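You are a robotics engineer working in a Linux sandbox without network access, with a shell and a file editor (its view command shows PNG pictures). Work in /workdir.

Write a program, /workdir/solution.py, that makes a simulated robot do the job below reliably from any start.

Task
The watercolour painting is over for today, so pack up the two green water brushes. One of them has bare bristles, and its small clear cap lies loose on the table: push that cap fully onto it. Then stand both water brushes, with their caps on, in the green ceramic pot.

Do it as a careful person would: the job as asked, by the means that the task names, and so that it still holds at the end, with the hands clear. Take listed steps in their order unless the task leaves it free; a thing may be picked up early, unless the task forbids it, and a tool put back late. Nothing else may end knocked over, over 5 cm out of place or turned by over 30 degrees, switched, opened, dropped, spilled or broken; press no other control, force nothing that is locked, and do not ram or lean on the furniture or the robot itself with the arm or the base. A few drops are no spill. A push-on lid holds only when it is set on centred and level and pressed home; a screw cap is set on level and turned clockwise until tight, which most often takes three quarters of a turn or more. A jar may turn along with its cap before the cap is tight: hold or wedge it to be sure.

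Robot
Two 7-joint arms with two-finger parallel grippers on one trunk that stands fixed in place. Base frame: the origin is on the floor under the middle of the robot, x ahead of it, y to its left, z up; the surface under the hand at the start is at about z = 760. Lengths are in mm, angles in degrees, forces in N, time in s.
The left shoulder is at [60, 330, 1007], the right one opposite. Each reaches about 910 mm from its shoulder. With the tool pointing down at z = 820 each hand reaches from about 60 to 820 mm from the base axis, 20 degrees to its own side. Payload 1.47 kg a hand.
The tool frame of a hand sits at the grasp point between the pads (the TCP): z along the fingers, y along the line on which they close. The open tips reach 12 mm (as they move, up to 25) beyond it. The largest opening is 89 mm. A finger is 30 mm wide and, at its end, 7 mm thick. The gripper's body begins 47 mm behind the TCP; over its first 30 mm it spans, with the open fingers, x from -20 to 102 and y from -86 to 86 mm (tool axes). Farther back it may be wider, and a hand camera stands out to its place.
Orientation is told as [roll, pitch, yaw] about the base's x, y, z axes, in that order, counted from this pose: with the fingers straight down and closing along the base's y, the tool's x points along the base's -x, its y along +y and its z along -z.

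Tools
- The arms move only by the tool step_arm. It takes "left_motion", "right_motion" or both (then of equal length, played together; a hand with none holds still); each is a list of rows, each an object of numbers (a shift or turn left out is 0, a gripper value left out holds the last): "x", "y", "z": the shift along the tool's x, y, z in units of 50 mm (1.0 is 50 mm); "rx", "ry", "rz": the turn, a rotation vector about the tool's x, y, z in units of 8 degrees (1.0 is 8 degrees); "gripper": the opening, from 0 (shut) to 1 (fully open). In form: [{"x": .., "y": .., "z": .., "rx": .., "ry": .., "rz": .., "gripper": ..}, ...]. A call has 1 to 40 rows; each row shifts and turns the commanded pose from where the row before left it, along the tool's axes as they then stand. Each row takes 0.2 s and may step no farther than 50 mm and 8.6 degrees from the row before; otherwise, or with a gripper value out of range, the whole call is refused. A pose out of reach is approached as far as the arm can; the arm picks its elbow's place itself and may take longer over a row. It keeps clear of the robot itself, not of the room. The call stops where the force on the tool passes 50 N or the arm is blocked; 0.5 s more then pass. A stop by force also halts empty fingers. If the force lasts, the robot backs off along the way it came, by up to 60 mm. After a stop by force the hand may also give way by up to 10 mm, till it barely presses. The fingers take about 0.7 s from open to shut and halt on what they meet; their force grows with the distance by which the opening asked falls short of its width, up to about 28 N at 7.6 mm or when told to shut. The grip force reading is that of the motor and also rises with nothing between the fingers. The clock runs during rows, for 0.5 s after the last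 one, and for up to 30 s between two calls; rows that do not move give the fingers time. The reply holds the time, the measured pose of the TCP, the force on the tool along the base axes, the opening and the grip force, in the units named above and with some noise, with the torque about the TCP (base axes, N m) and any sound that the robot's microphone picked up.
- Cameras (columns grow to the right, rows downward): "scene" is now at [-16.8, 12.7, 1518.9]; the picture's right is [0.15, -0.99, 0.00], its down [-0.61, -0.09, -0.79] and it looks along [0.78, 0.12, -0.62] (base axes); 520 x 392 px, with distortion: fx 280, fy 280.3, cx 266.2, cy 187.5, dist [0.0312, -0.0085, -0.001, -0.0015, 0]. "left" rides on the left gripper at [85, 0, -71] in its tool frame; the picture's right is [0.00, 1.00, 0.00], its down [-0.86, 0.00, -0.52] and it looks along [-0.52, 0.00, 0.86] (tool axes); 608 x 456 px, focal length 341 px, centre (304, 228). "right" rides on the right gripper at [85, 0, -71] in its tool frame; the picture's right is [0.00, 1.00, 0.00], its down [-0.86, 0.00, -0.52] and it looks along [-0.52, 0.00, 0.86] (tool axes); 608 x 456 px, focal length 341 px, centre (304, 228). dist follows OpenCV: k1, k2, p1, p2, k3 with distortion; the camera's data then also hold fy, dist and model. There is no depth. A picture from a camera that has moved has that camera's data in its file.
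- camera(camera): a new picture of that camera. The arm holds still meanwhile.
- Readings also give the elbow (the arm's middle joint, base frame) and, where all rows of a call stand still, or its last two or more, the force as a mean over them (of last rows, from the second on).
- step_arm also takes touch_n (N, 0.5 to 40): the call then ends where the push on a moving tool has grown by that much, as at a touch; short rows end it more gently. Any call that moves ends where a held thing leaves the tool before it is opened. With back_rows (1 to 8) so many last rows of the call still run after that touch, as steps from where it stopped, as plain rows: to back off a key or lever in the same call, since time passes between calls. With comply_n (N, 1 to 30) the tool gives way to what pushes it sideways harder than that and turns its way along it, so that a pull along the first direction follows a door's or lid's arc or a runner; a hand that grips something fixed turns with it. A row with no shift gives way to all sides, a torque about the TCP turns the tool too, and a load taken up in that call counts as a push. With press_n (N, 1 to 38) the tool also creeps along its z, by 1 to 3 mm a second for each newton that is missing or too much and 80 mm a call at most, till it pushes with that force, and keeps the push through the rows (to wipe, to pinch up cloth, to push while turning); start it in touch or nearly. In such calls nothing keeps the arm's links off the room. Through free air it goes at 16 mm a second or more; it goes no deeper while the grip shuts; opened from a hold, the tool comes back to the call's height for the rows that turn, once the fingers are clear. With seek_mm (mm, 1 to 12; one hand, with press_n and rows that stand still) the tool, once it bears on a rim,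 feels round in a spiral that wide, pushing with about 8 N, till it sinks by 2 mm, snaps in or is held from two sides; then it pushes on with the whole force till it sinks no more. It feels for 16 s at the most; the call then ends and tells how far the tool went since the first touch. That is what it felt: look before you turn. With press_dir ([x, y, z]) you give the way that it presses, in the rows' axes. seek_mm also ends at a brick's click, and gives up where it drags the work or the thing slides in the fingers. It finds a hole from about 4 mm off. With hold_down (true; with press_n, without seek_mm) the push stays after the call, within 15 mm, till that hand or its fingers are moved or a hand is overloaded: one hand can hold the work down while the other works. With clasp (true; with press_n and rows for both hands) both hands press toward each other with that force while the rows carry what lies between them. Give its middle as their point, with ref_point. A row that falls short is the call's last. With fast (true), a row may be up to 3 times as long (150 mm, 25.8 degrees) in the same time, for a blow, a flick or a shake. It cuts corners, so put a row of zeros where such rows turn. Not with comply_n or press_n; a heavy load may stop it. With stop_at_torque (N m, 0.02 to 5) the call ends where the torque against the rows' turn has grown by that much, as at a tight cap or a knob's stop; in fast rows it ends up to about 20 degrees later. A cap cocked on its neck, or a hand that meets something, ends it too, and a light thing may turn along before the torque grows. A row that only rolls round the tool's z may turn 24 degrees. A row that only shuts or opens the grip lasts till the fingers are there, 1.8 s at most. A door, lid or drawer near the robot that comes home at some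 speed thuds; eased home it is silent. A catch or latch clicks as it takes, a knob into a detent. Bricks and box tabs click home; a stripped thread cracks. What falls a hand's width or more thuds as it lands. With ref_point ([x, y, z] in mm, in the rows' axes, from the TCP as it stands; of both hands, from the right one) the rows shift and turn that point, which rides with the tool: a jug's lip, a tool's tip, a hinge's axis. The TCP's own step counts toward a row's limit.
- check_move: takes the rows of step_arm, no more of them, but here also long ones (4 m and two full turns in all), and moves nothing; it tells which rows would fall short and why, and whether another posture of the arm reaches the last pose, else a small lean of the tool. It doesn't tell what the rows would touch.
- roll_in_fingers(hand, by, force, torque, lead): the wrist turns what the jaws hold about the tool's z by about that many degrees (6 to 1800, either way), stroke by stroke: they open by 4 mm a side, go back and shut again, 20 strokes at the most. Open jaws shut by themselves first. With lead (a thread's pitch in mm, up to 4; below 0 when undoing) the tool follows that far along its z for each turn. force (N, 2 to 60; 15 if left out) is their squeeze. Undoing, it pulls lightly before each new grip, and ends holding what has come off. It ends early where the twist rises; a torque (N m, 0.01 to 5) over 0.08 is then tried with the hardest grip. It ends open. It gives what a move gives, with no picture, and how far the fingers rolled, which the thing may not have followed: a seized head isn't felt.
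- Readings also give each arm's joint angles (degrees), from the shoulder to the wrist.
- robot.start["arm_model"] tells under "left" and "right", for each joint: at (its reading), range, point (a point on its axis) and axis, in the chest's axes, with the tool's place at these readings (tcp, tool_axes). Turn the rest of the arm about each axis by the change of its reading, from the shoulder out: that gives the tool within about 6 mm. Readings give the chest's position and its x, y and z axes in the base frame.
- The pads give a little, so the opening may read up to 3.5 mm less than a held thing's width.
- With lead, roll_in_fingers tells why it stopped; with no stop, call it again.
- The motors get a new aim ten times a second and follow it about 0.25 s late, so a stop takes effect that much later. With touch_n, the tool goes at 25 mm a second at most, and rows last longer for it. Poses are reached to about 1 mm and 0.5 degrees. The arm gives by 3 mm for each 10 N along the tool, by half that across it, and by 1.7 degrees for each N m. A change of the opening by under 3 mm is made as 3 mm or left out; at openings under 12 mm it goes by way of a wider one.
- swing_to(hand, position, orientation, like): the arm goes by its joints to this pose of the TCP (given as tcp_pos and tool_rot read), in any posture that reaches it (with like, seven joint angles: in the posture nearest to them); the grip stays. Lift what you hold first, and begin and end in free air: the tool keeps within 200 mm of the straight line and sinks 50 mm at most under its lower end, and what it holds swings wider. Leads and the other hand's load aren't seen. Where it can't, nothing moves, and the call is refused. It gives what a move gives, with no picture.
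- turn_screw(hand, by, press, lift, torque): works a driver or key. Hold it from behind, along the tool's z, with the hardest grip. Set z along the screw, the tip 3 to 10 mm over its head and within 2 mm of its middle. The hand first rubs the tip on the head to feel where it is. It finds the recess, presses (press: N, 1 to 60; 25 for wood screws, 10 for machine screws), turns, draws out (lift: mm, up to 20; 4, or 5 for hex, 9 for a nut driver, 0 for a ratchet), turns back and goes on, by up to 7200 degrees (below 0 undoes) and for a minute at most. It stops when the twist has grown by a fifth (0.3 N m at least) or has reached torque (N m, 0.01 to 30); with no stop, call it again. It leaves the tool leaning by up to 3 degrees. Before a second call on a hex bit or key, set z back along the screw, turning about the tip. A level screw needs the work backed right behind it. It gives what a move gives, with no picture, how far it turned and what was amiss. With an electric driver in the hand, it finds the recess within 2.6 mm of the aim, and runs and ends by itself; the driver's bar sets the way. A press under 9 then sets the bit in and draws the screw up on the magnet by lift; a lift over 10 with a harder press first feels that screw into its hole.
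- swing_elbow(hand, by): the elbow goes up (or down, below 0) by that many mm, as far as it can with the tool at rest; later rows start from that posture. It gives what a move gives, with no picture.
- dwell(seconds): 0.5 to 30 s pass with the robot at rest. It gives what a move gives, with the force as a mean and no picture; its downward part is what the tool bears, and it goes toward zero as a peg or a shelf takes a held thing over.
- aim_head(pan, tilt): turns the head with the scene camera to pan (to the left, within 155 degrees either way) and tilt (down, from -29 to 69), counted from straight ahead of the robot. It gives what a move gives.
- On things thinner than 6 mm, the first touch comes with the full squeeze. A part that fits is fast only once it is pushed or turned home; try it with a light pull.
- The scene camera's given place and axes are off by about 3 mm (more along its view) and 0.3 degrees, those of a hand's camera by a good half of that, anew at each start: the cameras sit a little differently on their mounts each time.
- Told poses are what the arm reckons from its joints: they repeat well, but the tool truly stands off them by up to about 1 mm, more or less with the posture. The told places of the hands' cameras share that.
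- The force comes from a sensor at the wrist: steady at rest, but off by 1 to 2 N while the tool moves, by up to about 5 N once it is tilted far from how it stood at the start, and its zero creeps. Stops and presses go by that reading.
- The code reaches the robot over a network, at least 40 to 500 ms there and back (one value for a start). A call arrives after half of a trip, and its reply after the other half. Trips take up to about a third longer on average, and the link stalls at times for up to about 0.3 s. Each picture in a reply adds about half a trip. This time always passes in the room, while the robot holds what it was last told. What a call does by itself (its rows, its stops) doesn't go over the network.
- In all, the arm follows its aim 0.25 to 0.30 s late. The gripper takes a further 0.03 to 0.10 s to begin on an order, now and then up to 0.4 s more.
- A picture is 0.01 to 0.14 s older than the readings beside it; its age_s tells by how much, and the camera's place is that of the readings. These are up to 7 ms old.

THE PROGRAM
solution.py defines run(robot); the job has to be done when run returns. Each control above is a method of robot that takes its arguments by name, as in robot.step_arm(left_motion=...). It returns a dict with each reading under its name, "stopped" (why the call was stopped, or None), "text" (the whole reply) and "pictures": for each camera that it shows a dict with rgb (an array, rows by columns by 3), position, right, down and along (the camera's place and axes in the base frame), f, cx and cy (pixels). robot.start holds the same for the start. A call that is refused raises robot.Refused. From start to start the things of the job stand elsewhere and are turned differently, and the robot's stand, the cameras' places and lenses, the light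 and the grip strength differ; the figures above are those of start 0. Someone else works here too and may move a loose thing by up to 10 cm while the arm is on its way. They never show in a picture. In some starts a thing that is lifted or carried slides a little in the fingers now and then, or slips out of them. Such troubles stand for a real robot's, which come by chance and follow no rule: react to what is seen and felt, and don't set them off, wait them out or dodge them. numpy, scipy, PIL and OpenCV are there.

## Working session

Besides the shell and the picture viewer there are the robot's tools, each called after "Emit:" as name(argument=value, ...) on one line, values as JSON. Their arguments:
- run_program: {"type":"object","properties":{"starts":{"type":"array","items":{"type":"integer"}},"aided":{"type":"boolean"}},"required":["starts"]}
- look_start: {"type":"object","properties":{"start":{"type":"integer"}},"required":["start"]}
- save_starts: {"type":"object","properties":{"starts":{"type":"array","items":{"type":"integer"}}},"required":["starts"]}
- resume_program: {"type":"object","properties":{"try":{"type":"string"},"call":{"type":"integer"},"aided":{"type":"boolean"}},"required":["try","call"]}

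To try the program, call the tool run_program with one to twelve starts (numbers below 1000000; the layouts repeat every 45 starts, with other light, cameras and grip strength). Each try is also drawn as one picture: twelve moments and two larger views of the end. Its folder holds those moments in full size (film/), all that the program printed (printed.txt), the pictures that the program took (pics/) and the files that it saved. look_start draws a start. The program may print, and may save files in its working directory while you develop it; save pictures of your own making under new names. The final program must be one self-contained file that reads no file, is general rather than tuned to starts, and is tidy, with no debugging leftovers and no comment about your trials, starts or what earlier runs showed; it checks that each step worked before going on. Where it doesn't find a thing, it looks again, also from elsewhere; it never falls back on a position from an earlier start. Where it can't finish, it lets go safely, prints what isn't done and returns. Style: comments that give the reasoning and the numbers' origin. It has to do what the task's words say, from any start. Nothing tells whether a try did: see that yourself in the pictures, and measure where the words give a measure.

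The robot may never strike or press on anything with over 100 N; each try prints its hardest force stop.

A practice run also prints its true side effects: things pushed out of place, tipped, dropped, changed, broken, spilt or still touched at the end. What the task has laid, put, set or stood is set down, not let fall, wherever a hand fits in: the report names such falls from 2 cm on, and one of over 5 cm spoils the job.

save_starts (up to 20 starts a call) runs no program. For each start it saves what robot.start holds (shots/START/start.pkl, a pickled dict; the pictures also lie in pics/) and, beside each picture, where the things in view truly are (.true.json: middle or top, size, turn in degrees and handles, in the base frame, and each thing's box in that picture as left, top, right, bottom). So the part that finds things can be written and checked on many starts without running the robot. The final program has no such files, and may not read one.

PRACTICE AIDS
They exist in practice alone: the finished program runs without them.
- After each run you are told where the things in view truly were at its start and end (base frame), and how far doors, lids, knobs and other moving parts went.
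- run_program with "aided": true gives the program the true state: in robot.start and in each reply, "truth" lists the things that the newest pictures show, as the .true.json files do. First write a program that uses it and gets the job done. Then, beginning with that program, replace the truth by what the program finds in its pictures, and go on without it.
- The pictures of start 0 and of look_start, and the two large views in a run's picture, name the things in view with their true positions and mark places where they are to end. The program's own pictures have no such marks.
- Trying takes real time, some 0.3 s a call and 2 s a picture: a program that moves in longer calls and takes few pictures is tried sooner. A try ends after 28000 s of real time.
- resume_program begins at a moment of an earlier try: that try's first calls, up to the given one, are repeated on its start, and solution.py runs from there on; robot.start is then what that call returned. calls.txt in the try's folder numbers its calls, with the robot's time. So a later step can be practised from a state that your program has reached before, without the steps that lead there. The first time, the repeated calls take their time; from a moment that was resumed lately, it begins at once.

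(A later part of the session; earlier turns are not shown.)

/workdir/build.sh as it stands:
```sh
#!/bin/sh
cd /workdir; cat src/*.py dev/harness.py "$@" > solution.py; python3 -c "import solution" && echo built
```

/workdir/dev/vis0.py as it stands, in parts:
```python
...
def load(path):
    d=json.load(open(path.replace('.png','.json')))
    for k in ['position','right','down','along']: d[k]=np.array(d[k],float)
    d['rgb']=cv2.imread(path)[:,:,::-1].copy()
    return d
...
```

```bash
cd /workdir; grep -E "caps|inspect" runs/049_start1369/trace.txt | sed "s/\['cap.*//; s/\['bare.*//" | cut -c1-150
```

```text
[6 534] caps [([540.0, 303.0], np.float64(0.8)), ([587.0, 421.0], np.float64(0.26))]
[6 534] inspect 270 0.0 [543. 401. 760.] 
[11 547] caps [([541.0, 303.0], np.float64(1.03)), ([613.0, 196.0], np.float64(0.41)), ([549.0, 325.0], np.float64(0.41))]
[11 547] inspect 270 0.0 [540. 303. 766.] 
[17 561] caps [([623.0, -367.0], np.float64(0.95)), ([656.0, -359.0], np.float64(0.79)), ([615.0, -527.0], np.float64(0.83)), ([683.0, -371.0], np.flo
[17 561] inspect 270 0.0 [ 600. -380.  760.] 
```

```bash
cd /workdir; ./build.sh
```

```text
built
```

Emit:
run_program(starts=[1800,1802,1804,1805,1808,1810,1811,1813,1815,1816,1817], aided=true)

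```text
start 1800: the program ran to its end; ended at 404 s after 243 calls; force stops 0; side effects: none; picture: runs/050_start1800/film.png
truly, at the start (base frame, mm): painting water brush middle [702.0, -232.0, 768.0], turned -179.0 degrees; spare water brush middle [755.0, 147.0, 768.0], turned -79.0 degrees; brush pot middle [544.0, 60.0, 810.0], turned 80.0 degrees; black gesso jar lid middle [719.0, 220.0, 814.0], turned 5.0 degrees; black gesso jar middle [719.0, 220.0, 789.0], turned 5.0 degrees; spare water brush cap middle [696.0, 135.0, 771.0], turned -79.0 degrees; black ink pad lid middle [710.0, -770.0, 774.0], turned -94.0 degrees; heat tool switch middle [769.0, 325.0, 804.0], slid to 0.0 (shut 0.0, open 8.0); black ink pad middle [710.0, -770.0, 767.0], turned -94.0 degrees; white art board middle [710.0, -550.0, 761.0], turned -3.0 degrees; upper clip handle middle [762.0, 185.0, 770.0], turned to -0.0 degrees (shut 0.0, open 24.0); heat tool middle [772.0, 361.0, 782.0], turned 86.0 degrees; wide letter clip middle [765.0, 181.0, 764.0], turned -142.0 degrees; flat gesso brush middle [709.0, 484.0, 765.0], turned -2.0 degrees; painting water brush cap middle [800.0, 130.0, 765.0], turned -112.0 degrees; heat tool cord middle [745.0, 490.0, 767.0]
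truly, at the end (base frame, mm): painting water brush middle [532.0, 37.0, 840.0], turned -122.0 degrees; brush pot top [544.0, 60.0, 767.0], turned 80.0 degrees; spare water brush middle [531.0, 58.0, 831.0], turned -70.0 degrees; white art board middle [710.0, -550.0, 761.0], turned -3.0 degrees; flat gesso brush middle [709.0, 484.0, 765.0], turned -2.0 degrees; heat tool cord middle [745.0, 490.0, 767.0]; black ink pad lid middle [710.0, -770.0, 774.0], turned -94.0 degrees; black ink pad middle [710.0, -770.0, 767.0], turned -94.0 degrees; quarter sheet of kitchen paper middle [775.0, -395.0, 760.0], its own corners [[713.0, -348.0, 760.0], [728.0, -457.0, 760.0], [837.0, -442.0, 760.0], [822.0, -333.0, 760.0]], 100% lying open; heat tool middle [772.0, 361.0, 782.0], turned 86.0 degrees
truly, parts that move: heat tool switch slides from 0 (shut) to 8 (open) mm: 0 at the start, 0 to 0 on the way, 0 at the end; upper clip handle turns from 0 (shut) to 24 (open) degrees: -0 at the start, -0 to -0 on the way, -0 at the end; journal cover turns from 0 (shut) to 189 (open) degrees: -0 at the start, -0 to -0 on the way, -0 at the end

start 1802: the program ran to its end; ended at 401 s after 237 calls; force stops 0; side effects: none; picture: runs/050_start1802/film.png
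truly, at the start (base frame, mm): painting water brush middle [702.0, -132.0, 768.0], turned -179.0 degrees; spare water brush middle [755.0, 247.0, 768.0], turned -79.0 degrees; brush pot middle [560.0, 11.0, 810.0], turned 89.0 degrees; spare water brush cap middle [696.0, 235.0, 771.0], turned -79.0 degrees; black gesso jar lid middle [719.0, 320.0, 814.0], turned 5.0 degrees; black gesso jar middle [719.0, 320.0, 789.0], turned 5.0 degrees; upper clip handle middle [762.0, 285.0, 770.0], turned to -0.0 degrees (shut 0.0, open 24.0); stamped watercolour card middle [717.0, 42.0, 760.0], its own corners [[634.0, 137.0, 760.0], [643.0, -80.0, 760.0], [772.0, -74.0, 760.0], [844.0, 146.0, 760.0]], 100% lying open; wide letter clip middle [765.0, 281.0, 764.0], turned -142.0 degrees; black ink pad lid middle [710.0, -670.0, 774.0], turned -94.0 degrees
truly, at the end (base frame, mm): painting water brush middle [578.0, -2.0, 838.0], turned -125.0 degrees; spare water brush middle [552.0, 3.0, 830.0], turned -14.0 degrees; flat gesso brush middle [709.0, 584.0, 765.0], turned -2.0 degrees; black ink pad lid middle [710.0, -670.0, 774.0], turned -94.0 degrees; black ink pad middle [710.0, -670.0, 767.0], turned -94.0 degrees; white art board middle [710.0, -450.0, 761.0], turned -3.0 degrees; heat tool cord middle [745.0, 590.0, 767.0]; heat tool middle [771.0, 461.0, 782.0], turned 86.0 degrees; black gesso jar lid middle [719.0, 320.0, 814.0], turned 5.0 degrees; black gesso jar middle [719.0, 320.0, 789.0], turned 5.0 degrees
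truly, parts that move: upper clip handle turns from 0 (shut) to 24 (open) degrees: -0 at the start, -0 to -0 on the way, -0 at the end; journal cover turns from 0 (shut) to 189 (open) degrees: -0 at the start, -0 to -0 on the way, -0 at the end; heat tool switch slides from 0 (shut) to 8 (open) mm: 0 at the start, 0 to 0 on the way, 0 at the end

start 1804: the program ran to its end; ended at 445 s after 243 calls; force stops 0; side effects: none; picture: runs/050_start1804/film.png
truly, at the start (base frame, mm): painting water brush middle [652.0, -132.0, 768.0], turned -179.0 degrees; spare water brush middle [705.0, 247.0, 768.0], turned -79.0 degrees; brush pot middle [514.0, 195.0, 810.0], turned 81.0 degrees; stamped watercolour card middle [667.0, 41.0, 760.0], its own corners [[584.0, 137.0, 760.0], [593.0, -81.0, 760.0], [722.0, -75.0, 760.0], [794.0, 146.0, 760.0]], 100% lying open; black gesso jar lid middle [669.0, 320.0, 814.0], turned 5.0 degrees; quarter sheet of kitchen paper middle [725.0, -295.0, 760.0], its own corners [[663.0, -248.0, 760.0], [678.0, -357.0, 760.0], [787.0, -342.0, 760.0], [772.0, -233.0, 760.0]], 100% lying open; spare water brush cap middle [646.0, 235.0, 771.0], turned -79.0 degrees; black gesso jar middle [669.0, 320.0, 789.0], turned 5.0 degrees
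truly, at the end (base frame, mm): painting water brush middle [511.0, 169.0, 840.0], turned -111.0 degrees; spare water brush middle [504.0, 188.0, 831.0], turned -60.0 degrees; flat gesso brush middle [659.0, 584.0, 765.0], turned -2.0 degrees; black ink pad lid middle [660.0, -670.0, 774.0], turned -94.0 degrees; black ink pad middle [660.0, -670.0, 767.0], turned -94.0 degrees; white art board middle [660.0, -450.0, 761.0], turned -3.0 degrees; heat tool cord middle [695.0, 590.0, 767.0]; heat tool middle [722.0, 461.0, 782.0], turned 86.0 degrees; black gesso jar lid middle [669.0, 320.0, 814.0], turned 5.0 degrees; black gesso jar middle [669.0, 320.0, 789.0], turned 5.0 degrees; brush pot middle [514.0, 195.0, 810.0], turned 81.0 degrees; spare water brush cap middle [490.0, 158.0, 881.0], turned -60.0 degrees; painting water brush cap middle [511.0, 155.0, 898.0], turned -37.0 degrees; upper clip handle middle [712.0, 285.0, 770.0], turned to -0.0 degrees (shut 0.0, open 24.0); quarter sheet of kitchen paper middle [725.0, -295.0, 760.0], its own corners [[663.0, -248.0, 760.0], [678.0, -357.0, 760.0], [787.0, -342.0, 760.0], [772.0, -233.0, 760.0]], 100% lying open; peony rubber stamp middle [840.0, -525.0, 771.0], turned -95.0 degrees
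truly, parts that move: upper clip handle turns from 0 (shut) to 24 (open) degrees: -0 at the start, -0 to -0 on the way, -0 at the end; heat tool switch slides from 0 (shut) to 8 (open) mm: 0 at the start, 0 to 0 on the way, 0 at the end; journal cover turns from 0 (shut) to 189 (open) degrees: -0 at the start, -0 to -0 on the way, -0 at the end

start 1805: the program ran to its end; ended at 494 s after 274 calls; force stops 0; side effects: none; picture: runs/050_start1805/film.png
truly, at the start (base frame, mm): painting water brush middle [652.0, -182.0, 768.0], turned -179.0 degrees; brush pot top [566.0, -180.0, 767.0], turned -19.0 degrees; spare water brush middle [705.0, 197.0, 768.0], turned -79.0 degrees; brush pot middle [566.0, -180.0, 810.0], turned -19.0 degrees; black gesso jar lid middle [669.0, 270.0, 814.0], turned 5.0 degrees; spare water brush cap middle [646.0, 185.0, 771.0], turned -79.0 degrees; black gesso jar middle [669.0, 270.0, 789.0], turned 5.0 degrees; upper clip handle middle [712.0, 235.0, 770.0], turned to -0.0 degrees (shut 0.0, open 24.0); stamped watercolour card middle [667.0, -9.0, 760.0], its own corners [[584.0, 87.0, 760.0], [593.0, -131.0, 760.0], [722.0, -125.0, 760.0], [794.0, 96.0, 760.0]], 100% lying open; wide letter clip middle [715.0, 231.0, 764.0], turned -142.0 degrees; quarter sheet of kitchen paper middle [725.0, -345.0, 760.0], its own corners [[663.0, -298.0, 760.0], [678.0, -407.0, 760.0], [787.0, -392.0, 760.0], [772.0, -283.0, 760.0]], 100% lying open; painting water brush cap middle [750.0, 180.0, 765.0], turned -112.0 degrees
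truly, at the end (base frame, mm): spare water brush middle [555.0, -183.0, 831.0], turned -70.0 degrees; flat gesso brush middle [659.0, 534.0, 765.0], turned -2.0 degrees; white art board middle [662.0, -501.0, 761.0], turned -4.0 degrees; heat tool cord middle [695.0, 540.0, 767.0]; black ink pad lid middle [660.0, -720.0, 774.0], turned -94.0 degrees; black ink pad middle [660.0, -720.0, 767.0], turned -94.0 degrees; painting water brush cap middle [554.0, -217.0, 899.0], turned -15.0 degrees; heat tool middle [722.0, 411.0, 782.0], turned 86.0 degrees; spare water brush cap middle [531.0, -207.0, 880.0], turned -70.0 degrees; black gesso jar lid middle [669.0, 270.0, 814.0], turned 5.0 degrees; black gesso jar middle [669.0, 270.0, 789.0], turned 5.0 degrees; quarter sheet of kitchen paper middle [725.0, -345.0, 760.0], its own corners [[663.0, -298.0, 760.0], [678.0, -407.0, 760.0], [787.0, -392.0, 760.0], [772.0, -283.0, 760.0]], 100% lying open; brush pot middle [566.0, -180.0, 810.0], turned -19.0 degrees; peony rubber stamp middle [840.0, -575.0, 771.0], turned -95.0 degrees; sprig rubber stamp middle [830.0, -470.0, 771.0], turned -86.0 degrees
truly, parts that move: upper clip handle turns from 0 (shut) to 24 (open) degrees: -0 at the start, -0 to -0 on the way, -0 at the end; heat tool switch slides from 0 (shut) to 8 (open) mm: 0 at the start, 0 to 0 on the way, 0 at the end; journal cover turns from 0 (shut) to 189 (open) degrees: -0 at the start, -0 to -0 on the way, -0 at the end

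start 1808: the program ran to its end; ended at 490 s after 351 calls; force stops 0; side effects: none; picture: runs/050_start1808/film.png
truly, at the start (base frame, mm): painting water brush middle [652.0, -132.0, 768.0], turned -179.0 degrees; spare water brush middle [705.0, 247.0, 768.0], turned -79.0 degrees; brush pot middle [468.0, 126.0, 810.0], turned 57.0 degrees; stamped watercolour card middle [667.0, 41.0, 760.0], its own corners [[584.0, 137.0, 760.0], [593.0, -81.0, 760.0], [722.0, -75.0, 760.0], [794.0, 146.0, 760.0]], 100% lying open; black gesso jar lid middle [669.0, 320.0, 814.0], turned 5.0 degrees; black gesso jar middle [669.0, 320.0, 789.0], turned 5.0 degrees; spare water brush cap middle [646.0, 235.0, 771.0], turned -79.0 degrees; quarter sheet of kitchen paper middle [725.0, -295.0, 760.0], its own corners [[663.0, -248.0, 760.0], [678.0, -357.0, 760.0], [787.0, -342.0, 760.0], [772.0, -233.0, 760.0]], 100% lying open; heat tool switch middle [719.0, 425.0, 804.0], slid to 0.0 (shut 0.0, open 8.0); upper clip handle middle [712.0, 285.0, 770.0], turned to -0.0 degrees (shut 0.0, open 24.0); wide letter clip middle [715.0, 281.0, 764.0], turned -142.0 degrees; heat tool middle [722.0, 461.0, 782.0], turned 86.0 degrees; black disc magnet middle [829.0, -137.0, 770.0], turned -98.0 degrees; black disc magnet middle [828.0, -157.0, 770.0], turned -84.0 degrees; black disc magnet middle [830.0, -175.0, 770.0], turned -87.0 degrees
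truly, at the end (base frame, mm): painting water brush middle [461.0, 102.0, 840.0], turned -42.0 degrees; brush pot top [468.0, 126.0, 767.0], turned 57.0 degrees; spare water brush middle [477.0, 112.0, 834.0], turned -115.0 degrees; flat gesso brush middle [659.0, 584.0, 765.0], turned -2.0 degrees; black ink pad lid middle [660.0, -670.0, 774.0], turned -94.0 degrees; black ink pad middle [660.0, -670.0, 767.0], turned -94.0 degrees; white art board middle [660.0, -450.0, 761.0], turned -3.0 degrees; heat tool cord middle [695.0, 590.0, 767.0]; heat tool middle [722.0, 461.0, 782.0], turned 86.0 degrees; black gesso jar lid middle [669.0, 320.0, 814.0], turned 5.0 degrees; black gesso jar middle [669.0, 320.0, 789.0], turned 5.0 degrees; upper clip handle middle [712.0, 285.0, 770.0], turned to -0.0 degrees (shut 0.0, open 24.0); quarter sheet of kitchen paper middle [725.0, -295.0, 760.0], its own corners [[663.0, -248.0, 760.0], [678.0, -357.0, 760.0], [787.0, -342.0, 760.0], [772.0, -233.0, 760.0]], 100% lying open; peony rubber stamp middle [840.0, -525.0, 771.0], turned -95.0 degrees; tulip rubber stamp middle [835.0, -635.0, 771.0], turned -87.0 degrees
truly, parts that move: heat tool switch slides from 0 (shut) to 8 (open) mm: 0 at the start, 0 to 0 on the way, 0 at the end; upper clip handle turns from 0 (shut) to 24 (open) degrees: -0 at the start, -0 to -0 on the way, -0 at the end; journal cover turns from 0 (shut) to 189 (open) degrees: -0 at the start, -0 to -0 on the way, -0 at the end
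Trying again: the right arm was stopped: stopped in row 8 (right hand): the held thing left the tool; the commanded pose is now the measured one.
Trying again: the left arm was stopped: stopped in row 2 (left hand): the held thing left the tool; the commanded pose is now the measured one.

start 1810: the program ran to its end; ended at 528 s after 347 calls; force stops 0; side effects: none; picture: runs/050_start1810/film.png
truly, at the start (base frame, mm): painting water brush middle [602.0, -132.0, 768.0], turned -179.0 degrees; spare water brush middle [655.0, 247.0, 768.0], turned -79.0 degrees; brush pot middle [496.0, 199.0, 810.0], turned -166.0 degrees; black gesso jar lid middle [619.0, 320.0, 814.0], turned 5.0 degrees; black gesso jar middle [619.0, 320.0, 789.0], turned 5.0 degrees; spare water brush cap middle [596.0, 235.0, 771.0], turned -79.0 degrees; upper clip handle middle [662.0, 285.0, 770.0], turned to -0.0 degrees (shut 0.0, open 24.0); wide letter clip middle [665.0, 281.0, 764.0], turned -142.0 degrees; heat tool switch middle [669.0, 425.0, 804.0], slid to 0.0 (shut 0.0, open 8.0); heat tool middle [671.0, 461.0, 782.0], turned 86.0 degrees; painting water brush cap middle [700.0, 230.0, 765.0], turned -112.0 degrees; matte medium cap middle [794.0, 269.0, 863.0], turned -38.0 degrees; stamped watercolour card middle [617.0, 42.0, 760.0], its own corners [[534.0, 137.0, 760.0], [543.0, -80.0, 760.0], [672.0, -74.0, 760.0], [744.0, 146.0, 760.0]], 100% lying open; matte medium bottle middle [794.0, 269.0, 814.0], turned -38.0 degrees; flat gesso brush middle [609.0, 584.0, 765.0], turned -2.0 degrees; heat tool cord middle [645.0, 590.0, 767.0]
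truly, at the end (base frame, mm): painting water brush middle [491.0, 173.0, 840.0], turned -105.0 degrees; brush pot top [496.0, 199.0, 767.0], turned -166.0 degrees; spare water brush middle [486.0, 194.0, 830.0], turned -35.0 degrees; flat gesso brush middle [609.0, 584.0, 765.0], turned -2.0 degrees; black ink pad lid middle [610.0, -670.0, 774.0], turned -94.0 degrees; black ink pad middle [610.0, -670.0, 767.0], turned -94.0 degrees; heat tool cord middle [645.0, 590.0, 767.0]; white art board middle [610.0, -450.0, 761.0], turned -3.0 degrees; heat tool middle [671.0, 461.0, 782.0], turned 86.0 degrees; black gesso jar lid middle [619.0, 320.0, 814.0], turned 5.0 degrees; black gesso jar middle [619.0, 320.0, 789.0], turned 5.0 degrees; peony rubber stamp middle [790.0, -525.0, 771.0], turned -95.0 degrees; tulip rubber stamp middle [785.0, -635.0, 771.0], turned -87.0 degrees; spare water brush cap middle [467.0, 167.0, 880.0], turned -35.0 degrees; brush pot middle [496.0, 199.0, 810.0], turned -166.0 degrees; upper clip handle middle [662.0, 285.0, 770.0], turned to -0.0 degrees (shut 0.0, open 24.0)
truly, parts that move: upper clip handle turns from 0 (shut) to 24 (open) degrees: -0 at the start, -0 to -0 on the way, -0 at the end; heat tool switch slides from 0 (shut) to 8 (open) mm: 0 at the start, 0 to 0 on the way, 0 at the end; journal cover turns from 0 (shut) to 189 (open) degrees: -0 at the start, -0 to -0 on the way, -0 at the end
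Trying again: the left arm was stopped: stopped in row 9 (left hand): the held thing left the tool; the commanded pose is now the measured one.
Trying again: the left arm was stopped: stopped in row 2 (left hand): the held thing left the tool; the commanded pose is now the measured one.

start 1811: the program ran to its end; ended at 368 s after 235 calls; force stops 0; side effects: none; picture: runs/050_start1811/film.png
truly, at the start (base frame, mm): painting water brush middle [652.0, -232.0, 768.0], turned -179.0 degrees; spare water brush middle [705.0, 147.0, 768.0], turned -79.0 degrees; brush pot middle [549.0, 51.0, 810.0], turned -138.0 degrees; stamped watercolour card middle [667.0, -59.0, 760.0], its own corners [[584.0, 37.0, 760.0], [593.0, -181.0, 760.0], [722.0, -175.0, 760.0], [794.0, 46.0, 760.0]], 100% lying open; black gesso jar lid middle [669.0, 220.0, 814.0], turned 5.0 degrees; spare water brush cap middle [646.0, 135.0, 771.0], turned -79.0 degrees; black gesso jar middle [669.0, 220.0, 789.0], turned 5.0 degrees
truly, at the end (base frame, mm): painting water brush middle [525.0, 46.0, 839.0], turned -133.0 degrees; spare water brush middle [543.0, 37.0, 832.0], turned -6.0 degrees; white art board middle [660.0, -550.0, 761.0], turned -3.0 degrees; flat gesso brush middle [659.0, 484.0, 765.0], turned -2.0 degrees; heat tool cord middle [695.0, 490.0, 767.0]; black ink pad lid middle [660.0, -770.0, 774.0], turned -94.0 degrees; black ink pad middle [660.0, -770.0, 767.0], turned -94.0 degrees; quarter sheet of kitchen paper middle [725.0, -395.0, 760.0], its own corners [[663.0, -348.0, 760.0], [678.0, -457.0, 760.0], [787.0, -442.0, 760.0], [772.0, -333.0, 760.0]], 100% lying open; heat tool middle [722.0, 361.0, 782.0], turned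 86.0 degrees; sprig rubber stamp middle [830.0, -520.0, 771.0], turned -86.0 degrees; black gesso jar lid middle [669.0, 220.0, 814.0], turned 5.0 degrees; peony rubber stamp middle [840.0, -625.0, 771.0], turned -95.0 degrees
truly, parts that move: upper clip handle turns from 0 (shut) to 24 (open) degrees: -0 at the start, -0 to -0 on the way, -0 at the end; heat tool switch slides from 0 (shut) to 8 (open) mm: 0 at the start, 0 to 0 on the way, 0 at the end; journal cover turns from 0 (shut) to 189 (open) degrees: -0 at the start, -0 to -0 on the way, -0 at the end

start 1813: the program ran to its end; ended at 385 s after 244 calls; force stops 0; side effects: none; picture: runs/050_start1813/film.png
truly, at the start (base frame, mm): painting water brush middle [652.0, -232.0, 768.0], turned -179.0 degrees; spare water brush middle [705.0, 147.0, 768.0], turned -79.0 degrees; brush pot middle [585.0, -58.0, 810.0], turned 116.0 degrees; stamped watercolour card middle [667.0, -59.0, 760.0], its own corners [[584.0, 37.0, 760.0], [593.0, -181.0, 760.0], [722.0, -175.0, 760.0], [794.0, 46.0, 760.0]], 100% lying open; black gesso jar lid middle [669.0, 220.0, 814.0], turned 5.0 degrees; quarter sheet of kitchen paper middle [725.0, -395.0, 760.0], its own corners [[663.0, -348.0, 760.0], [678.0, -457.0, 760.0], [787.0, -442.0, 760.0], [772.0, -333.0, 760.0]], 100% lying open; black gesso jar middle [669.0, 220.0, 789.0], turned 5.0 degrees; spare water brush cap middle [646.0, 135.0, 771.0], turned -79.0 degrees; black disc magnet middle [829.0, -237.0, 770.0], turned -98.0 degrees; black disc magnet middle [828.0, -257.0, 770.0], turned -84.0 degrees; black disc magnet middle [830.0, -275.0, 770.0], turned -87.0 degrees; black disc magnet middle [847.0, -237.0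, 770.0], turned -70.0 degrees; black disc magnet middle [846.0, -254.0, 770.0], turned -102.0 degrees; black disc magnet middle [848.0, -272.0, 770.0], turned -85.0 degrees; heat tool switch middle [719.0, 325.0, 804.0], slid to 0.0 (shut 0.0, open 8.0); upper clip handle middle [712.0, 185.0, 770.0], turned to -0.0 degrees (shut 0.0, open 24.0)
truly, at the end (base frame, mm): painting water brush middle [584.0, -84.0, 840.0], turned -125.0 degrees; spare water brush middle [572.0, -63.0, 832.0], turned -12.0 degrees; white art board middle [660.0, -550.0, 761.0], turned -3.0 degrees; flat gesso brush middle [659.0, 484.0, 765.0], turned -2.0 degrees; heat tool cord middle [695.0, 490.0, 767.0]; black ink pad lid middle [660.0, -770.0, 774.0], turned -94.0 degrees; black ink pad middle [660.0, -770.0, 767.0], turned -94.0 degrees; quarter sheet of kitchen paper middle [725.0, -395.0, 760.0], its own corners [[663.0, -348.0, 760.0], [678.0, -457.0, 760.0], [787.0, -442.0, 760.0], [772.0, -333.0, 760.0]], 100% lying open; heat tool middle [722.0, 361.0, 782.0], turned 86.0 degrees; black gesso jar lid middle [669.0, 220.0, 814.0], turned 5.0 degrees; sprig rubber stamp middle [830.0, -520.0, 771.0], turned -86.0 degrees
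truly, parts that move: heat tool switch slides from 0 (shut) to 8 (open) mm: 0 at the start, 0 to 0 on the way, 0 at the end; upper clip handle turns from 0 (shut) to 24 (open) degrees: -0 at the start, -0 to -0 on the way, -0 at the end; journal cover turns from 0 (shut) to 189 (open) degrees: -0 at the start, -0 to -0 on the way, -0 at the end

start 1815: the program ran to its end; ended at 352 s after 240 calls; force stops 0; side effects: none; picture: runs/050_start1815/film.png
truly, at the start (base frame, mm): painting water brush middle [652.0, -182.0, 768.0], turned -179.0 degrees; brush pot top [396.0, 114.0, 767.0], turned 59.0 degrees; spare water brush middle [705.0, 197.0, 768.0], turned -79.0 degrees; brush pot middle [396.0, 114.0, 810.0], turned 59.0 degrees; black gesso jar lid middle [669.0, 270.0, 814.0], turned 5.0 degrees; spare water brush cap middle [646.0, 185.0, 771.0], turned -79.0 degrees; black gesso jar middle [669.0, 270.0, 789.0], turned 5.0 degrees; stamped watercolour card middle [667.0, -9.0, 760.0], its own corners [[584.0, 87.0, 760.0], [593.0, -131.0, 760.0], [722.0, -125.0, 760.0], [794.0, 96.0, 760.0]], 100% lying open; upper clip handle middle [712.0, 235.0, 770.0], turned to -0.0 degrees (shut 0.0, open 24.0); wide letter clip middle [715.0, 231.0, 764.0], turned -142.0 degrees; heat tool switch middle [719.0, 375.0, 804.0], slid to 0.0 (shut 0.0, open 8.0); painting water brush cap middle [750.0, 180.0, 765.0], turned -112.0 degrees; heat tool middle [722.0, 411.0, 782.0], turned 86.0 degrees; matte medium cap middle [844.0, 218.0, 863.0], turned -38.0 degrees; quarter sheet of kitchen paper middle [725.0, -345.0, 760.0], its own corners [[663.0, -298.0, 760.0], [678.0, -407.0, 760.0], [787.0, -392.0, 760.0], [772.0, -283.0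, 760.0]], 100% lying open
truly, at the end (base frame, mm): painting water brush middle [380.0, 93.0, 840.0], turned -101.0 degrees; spare water brush middle [398.0, 103.0, 831.0], turned 33.0 degrees; flat gesso brush middle [659.0, 534.0, 765.0], turned -2.0 degrees; white art board middle [660.0, -500.0, 761.0], turned -3.0 degrees; heat tool cord middle [695.0, 540.0, 767.0]; black ink pad lid middle [660.0, -720.0, 774.0], turned -94.0 degrees; black ink pad middle [660.0, -720.0, 767.0], turned -94.0 degrees; heat tool middle [722.0, 411.0, 782.0], turned 86.0 degrees; black gesso jar lid middle [669.0, 270.0, 814.0], turned 5.0 degrees; quarter sheet of kitchen paper middle [725.0, -345.0, 760.0], its own corners [[663.0, -298.0, 760.0], [678.0, -407.0, 760.0], [787.0, -392.0, 760.0], [772.0, -283.0, 760.0]], 100% lying open; black gesso jar middle [669.0, 270.0, 789.0], turned 5.0 degrees; peony rubber stamp middle [840.0, -575.0, 771.0], turned -95.0 degrees; sprig rubber stamp middle [830.0, -470.0, 771.0], turned -86.0 degrees
truly, parts that move: upper clip handle turns from 0 (shut) to 24 (open) degrees: -0 at the start, -0 to -0 on the way, -0 at the end; heat tool switch slides from 0 (shut) to 8 (open) mm: 0 at the start, 0 to 0 on the way, 0 at the end; journal cover turns from 0 (shut) to 189 (open) degrees: -0 at the start, -0 to -0 on the way, -0 at the end

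start 1816: the program ran to its end; ended at 321 s after 228 calls; force stops 0; side effects: none; picture: runs/050_start1816/film.png
truly, at the start (base frame, mm): painting water brush middle [702.0, -132.0, 768.0], turned -179.0 degrees; spare water brush middle [755.0, 247.0, 768.0], turned -79.0 degrees; brush pot middle [638.0, 156.0, 810.0], turned -173.0 degrees; black gesso jar lid middle [719.0, 320.0, 814.0], turned 5.0 degrees; spare water brush cap middle [696.0, 235.0, 771.0], turned -79.0 degrees; black ink pad lid middle [710.0, -670.0, 774.0], turned -94.0 degrees; black ink pad middle [710.0, -670.0, 767.0], turned -94.0 degrees; black gesso jar middle [719.0, 320.0, 789.0], turned 5.0 degrees; white art board middle [710.0, -450.0, 761.0], turned -3.0 degrees; upper clip handle middle [762.0, 285.0, 770.0], turned to -0.0 degrees (shut 0.0, open 24.0); wide letter clip middle [765.0, 281.0, 764.0], turned -142.0 degrees; stamped watercolour card middle [718.0, 41.0, 760.0], its own corners [[634.0, 137.0, 760.0], [643.0, -81.0, 760.0], [772.0, -75.0, 760.0], [844.0, 146.0, 760.0]], 100% lying open; heat tool switch middle [769.0, 425.0, 804.0], slid to 0.0 (shut 0.0, open 8.0); painting water brush cap middle [800.0, 230.0, 765.0], turned -112.0 degrees; heat tool middle [772.0, 461.0, 782.0], turned 86.0 degrees; matte medium cap middle [894.0, 268.0, 863.0], turned -38.0 degrees
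truly, at the end (base frame, mm): painting water brush middle [635.0, 132.0, 839.0], turned -82.0 degrees; brush pot top [638.0, 155.0, 767.0], turned -173.0 degrees; spare water brush middle [626.0, 151.0, 831.0], turned -46.0 degrees; flat gesso brush middle [709.0, 584.0, 765.0], turned -2.0 degrees; black ink pad lid middle [710.0, -670.0, 774.0], turned -94.0 degrees; black ink pad middle [710.0, -670.0, 767.0], turned -94.0 degrees; white art board middle [710.0, -450.0, 761.0], turned -3.0 degrees; heat tool cord middle [745.0, 590.0, 767.0]; heat tool middle [772.0, 461.0, 782.0], turned 86.0 degrees; black gesso jar lid middle [719.0, 320.0, 814.0], turned 5.0 degrees; black gesso jar middle [719.0, 320.0, 789.0], turned 5.0 degrees
truly, parts that move: upper clip handle turns from 0 (shut) to 24 (open) degrees: -0 at the start, -0 to -0 on the way, -0 at the end; heat tool switch slides from 0 (shut) to 8 (open) mm: 0 at the start, 0 to 0 on the way, 0 at the end; journal cover turns from 0 (shut) to 189 (open) degrees: -0 at the start, -0 to -0 on the way, -0 at the end

start 1817: the program ran to its end; ended at 347 s after 245 calls; force stops 0; side effects: none; picture: runs/050_start1817/film.png
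truly, at the start (base frame, mm): painting water brush middle [702.0, -232.0, 768.0], turned -179.0 degrees; spare water brush middle [755.0, 147.0, 768.0], turned -79.0 degrees; brush pot middle [600.0, 53.0, 810.0], turned -161.0 degrees; black gesso jar lid middle [719.0, 220.0, 814.0], turned 5.0 degrees; black ink pad lid middle [710.0, -770.0, 774.0], turned -94.0 degrees; black ink pad middle [710.0, -770.0, 767.0], turned -94.0 degrees; spare water brush cap middle [696.0, 135.0, 771.0], turned -79.0 degrees; white art board middle [710.0, -550.0, 761.0], turned -3.0 degrees; black gesso jar middle [719.0, 220.0, 789.0], turned 5.0 degrees; upper clip handle middle [762.0, 185.0, 770.0], turned to -0.0 degrees (shut 0.0, open 24.0); wide letter clip middle [765.0, 181.0, 764.0], turned -142.0 degrees
truly, at the end (base frame, mm): painting water brush middle [587.0, 31.0, 840.0], turned -120.0 degrees; spare water brush middle [606.0, 40.0, 832.0], turned 25.0 degrees; white art board middle [710.0, -550.0, 761.0], turned -3.0 degrees; flat gesso brush middle [709.0, 484.0, 765.0], turned -2.0 degrees; heat tool cord middle [745.0, 490.0, 767.0]; black ink pad lid middle [710.0, -770.0, 774.0], turned -94.0 degrees; black ink pad middle [710.0, -770.0, 767.0], turned -94.0 degrees; quarter sheet of kitchen paper middle [775.0, -395.0, 760.0], its own corners [[713.0, -348.0, 760.0], [728.0, -457.0, 760.0], [837.0, -442.0, 760.0], [822.0, -333.0, 760.0]], 100% lying open; heat tool middle [772.0, 361.0, 782.0], turned 86.0 degrees
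truly, parts that move: upper clip handle turns from 0 (shut) to 24 (open) degrees: -0 at the start, -0 to -0 on the way, -0 at the end; journal cover turns from 0 (shut) to 189 (open) degrees: -0 at the start, -0 to -0 on the way, -0 at the end; heat tool switch slides from 0 (shut) to 8 (open) mm: 0 at the start, 0 to 0 on the way, 0 at the end
```

```bash
cd /workdir; for d in runs/050*; do echo $d $(grep -c CHECK $d/trace.txt) $(grep -c SWING $d/trace.txt) $(grep -c " watch left \[\| watch right \[" $d/trace.txt) $(grep -B1 " put_in" $d/trace.txt | grep feel_down | awk '{print $NF}') $(grep -c snap $d/trace.txt); done; grep -h -E "CHECK|SWING" runs/050*/trace.txt | cut -c1-220; grep -E "plan_|lay_down|watch|feel_down" runs/050_start1805/trace.txt | cut -c1-150; python3 - <<'E'
import pickle,numpy as np
L=pickle.load(open('runs/050_start1805/log.pkl','rb')); last=None
for e in L:
    c=[(t['centre'],t['yaw']) for t in e['truth'] if t['name']=='white art board']
    if c and c!=last: print(e['n'],e['tag'],c); last=c
E
```

```text
runs/050_start1800 0 0 2 0.2 0.3 1
runs/050_start1802 0 0 2 0.4 -0.3 1
runs/050_start1804 0 0 2 1.6 0.6 1
runs/050_start1805 0 0 2 1.9 -0.6 1
runs/050_start1808 0 0 2 0.3 1.8 1
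runs/050_start1810 0 0 2 1.7 1.6 1
runs/050_start1811 0 0 2 1.4 1.1 1
runs/050_start1813 0 0 2 1.1 0.7 1
runs/050_start1815 0 0 2 1.0 -0.6 1
runs/050_start1816 0 0 2 2.4 1.2 1
runs/050_start1817 0 0 2 0.1 1.2 1
[33 76] plan_grasp right bare brush cost 3.7 proper False [12.   0.  20.6] z[ 0.  0. -1.]
[33 76] plan_grasp left cap cost 4.2 proper False [ 2.   0.  20.8] z[ 0.13 -0.05 -0.99]
[42 97] feel_down right early 1.1
[49 113] feel_down right early 1.9
[51 116] lay_down right right bare brush [ 600.  -426.   764.4] [0.   1.   0.05]
[57 127] plan_grasp right bare brush cost 0.0 proper True [-65.9  -0.   20.6] z[ 0.  0. -1.]
[57 127] plan_grasp left cap cost 4.2 proper False [ 2.   0.  20.8] z[ 0.13 -0.05 -0.99]
[67 152] feel_down left early 1.1
[73 165] feel_down left early -1.5
[75 168] lay_down left left cap [701.  109.  766.5] [-0.71  0.71 -0.05]
[81 178] plan_grasp right bare brush cost 0.0 proper True [-65.9  -0.   20.6] z[ 0.  0. -1.]
[81 178] plan_grasp left cap cost 0.0 proper True [15.5  0.  18.5] z[ 0.  0. -1.]
[92 202] feel_down right early 0.7
[106 224] feel_down left early 2.1
[110 229] plan_meeting right left [530. -40. 898.] z[ 0.28  0.21 -0.94] cpu 3.6
[175 328] plan_standing left n9 foot [ -4.  -4. -93.] way [-0.15 -0.15  0.98] z[-0.25 -0.95 -0.18] wait [ 414. -320.  825.] cpu 14.7
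[180 364] watch left [ 657. -483. 1037.]
[184 379] feel_down left early 1.9
[194 402] plan_grasp left capped brush cost 1.4 proper True [127.8   1.6  24.3] z[-0.05  0.24 -0.97]
[203 422] feel_down left early 0.3
[207 426] plan_standing left n9 foot [ -7.  19. -93.] way [-0.18 -0.1   0.98] z[-0.47 -0.85 -0.23] wait [ 372. -258.  827.] cpu 9.9
[212 455] watch left [ 641. -459. 1035.]
[216 470] feel_down left early -0.6
33 pair_over [([660.0, -500.0, 761.0], -3.0)]
55 pair_over [([662.0, -501.0, 761.0], -4.0)]
```

```bash
cd /workdir && ls && wc -l src/*.py && awk 'length>120' src/*.py | head
```

```text
build.sh
dev
list.py
pics
runs
shots
solution.py
src
start0
trace.txt
v.png
v2.png
v3.png
  197 src/10_core.py
  203 src/20_vision.py
  354 src/30_things.py
  153 src/40_hands.py
  158 src/45_scene.py
  445 src/50_job.py
  218 src/60_cap.py
  213 src/70_pot.py
 1941 total
```

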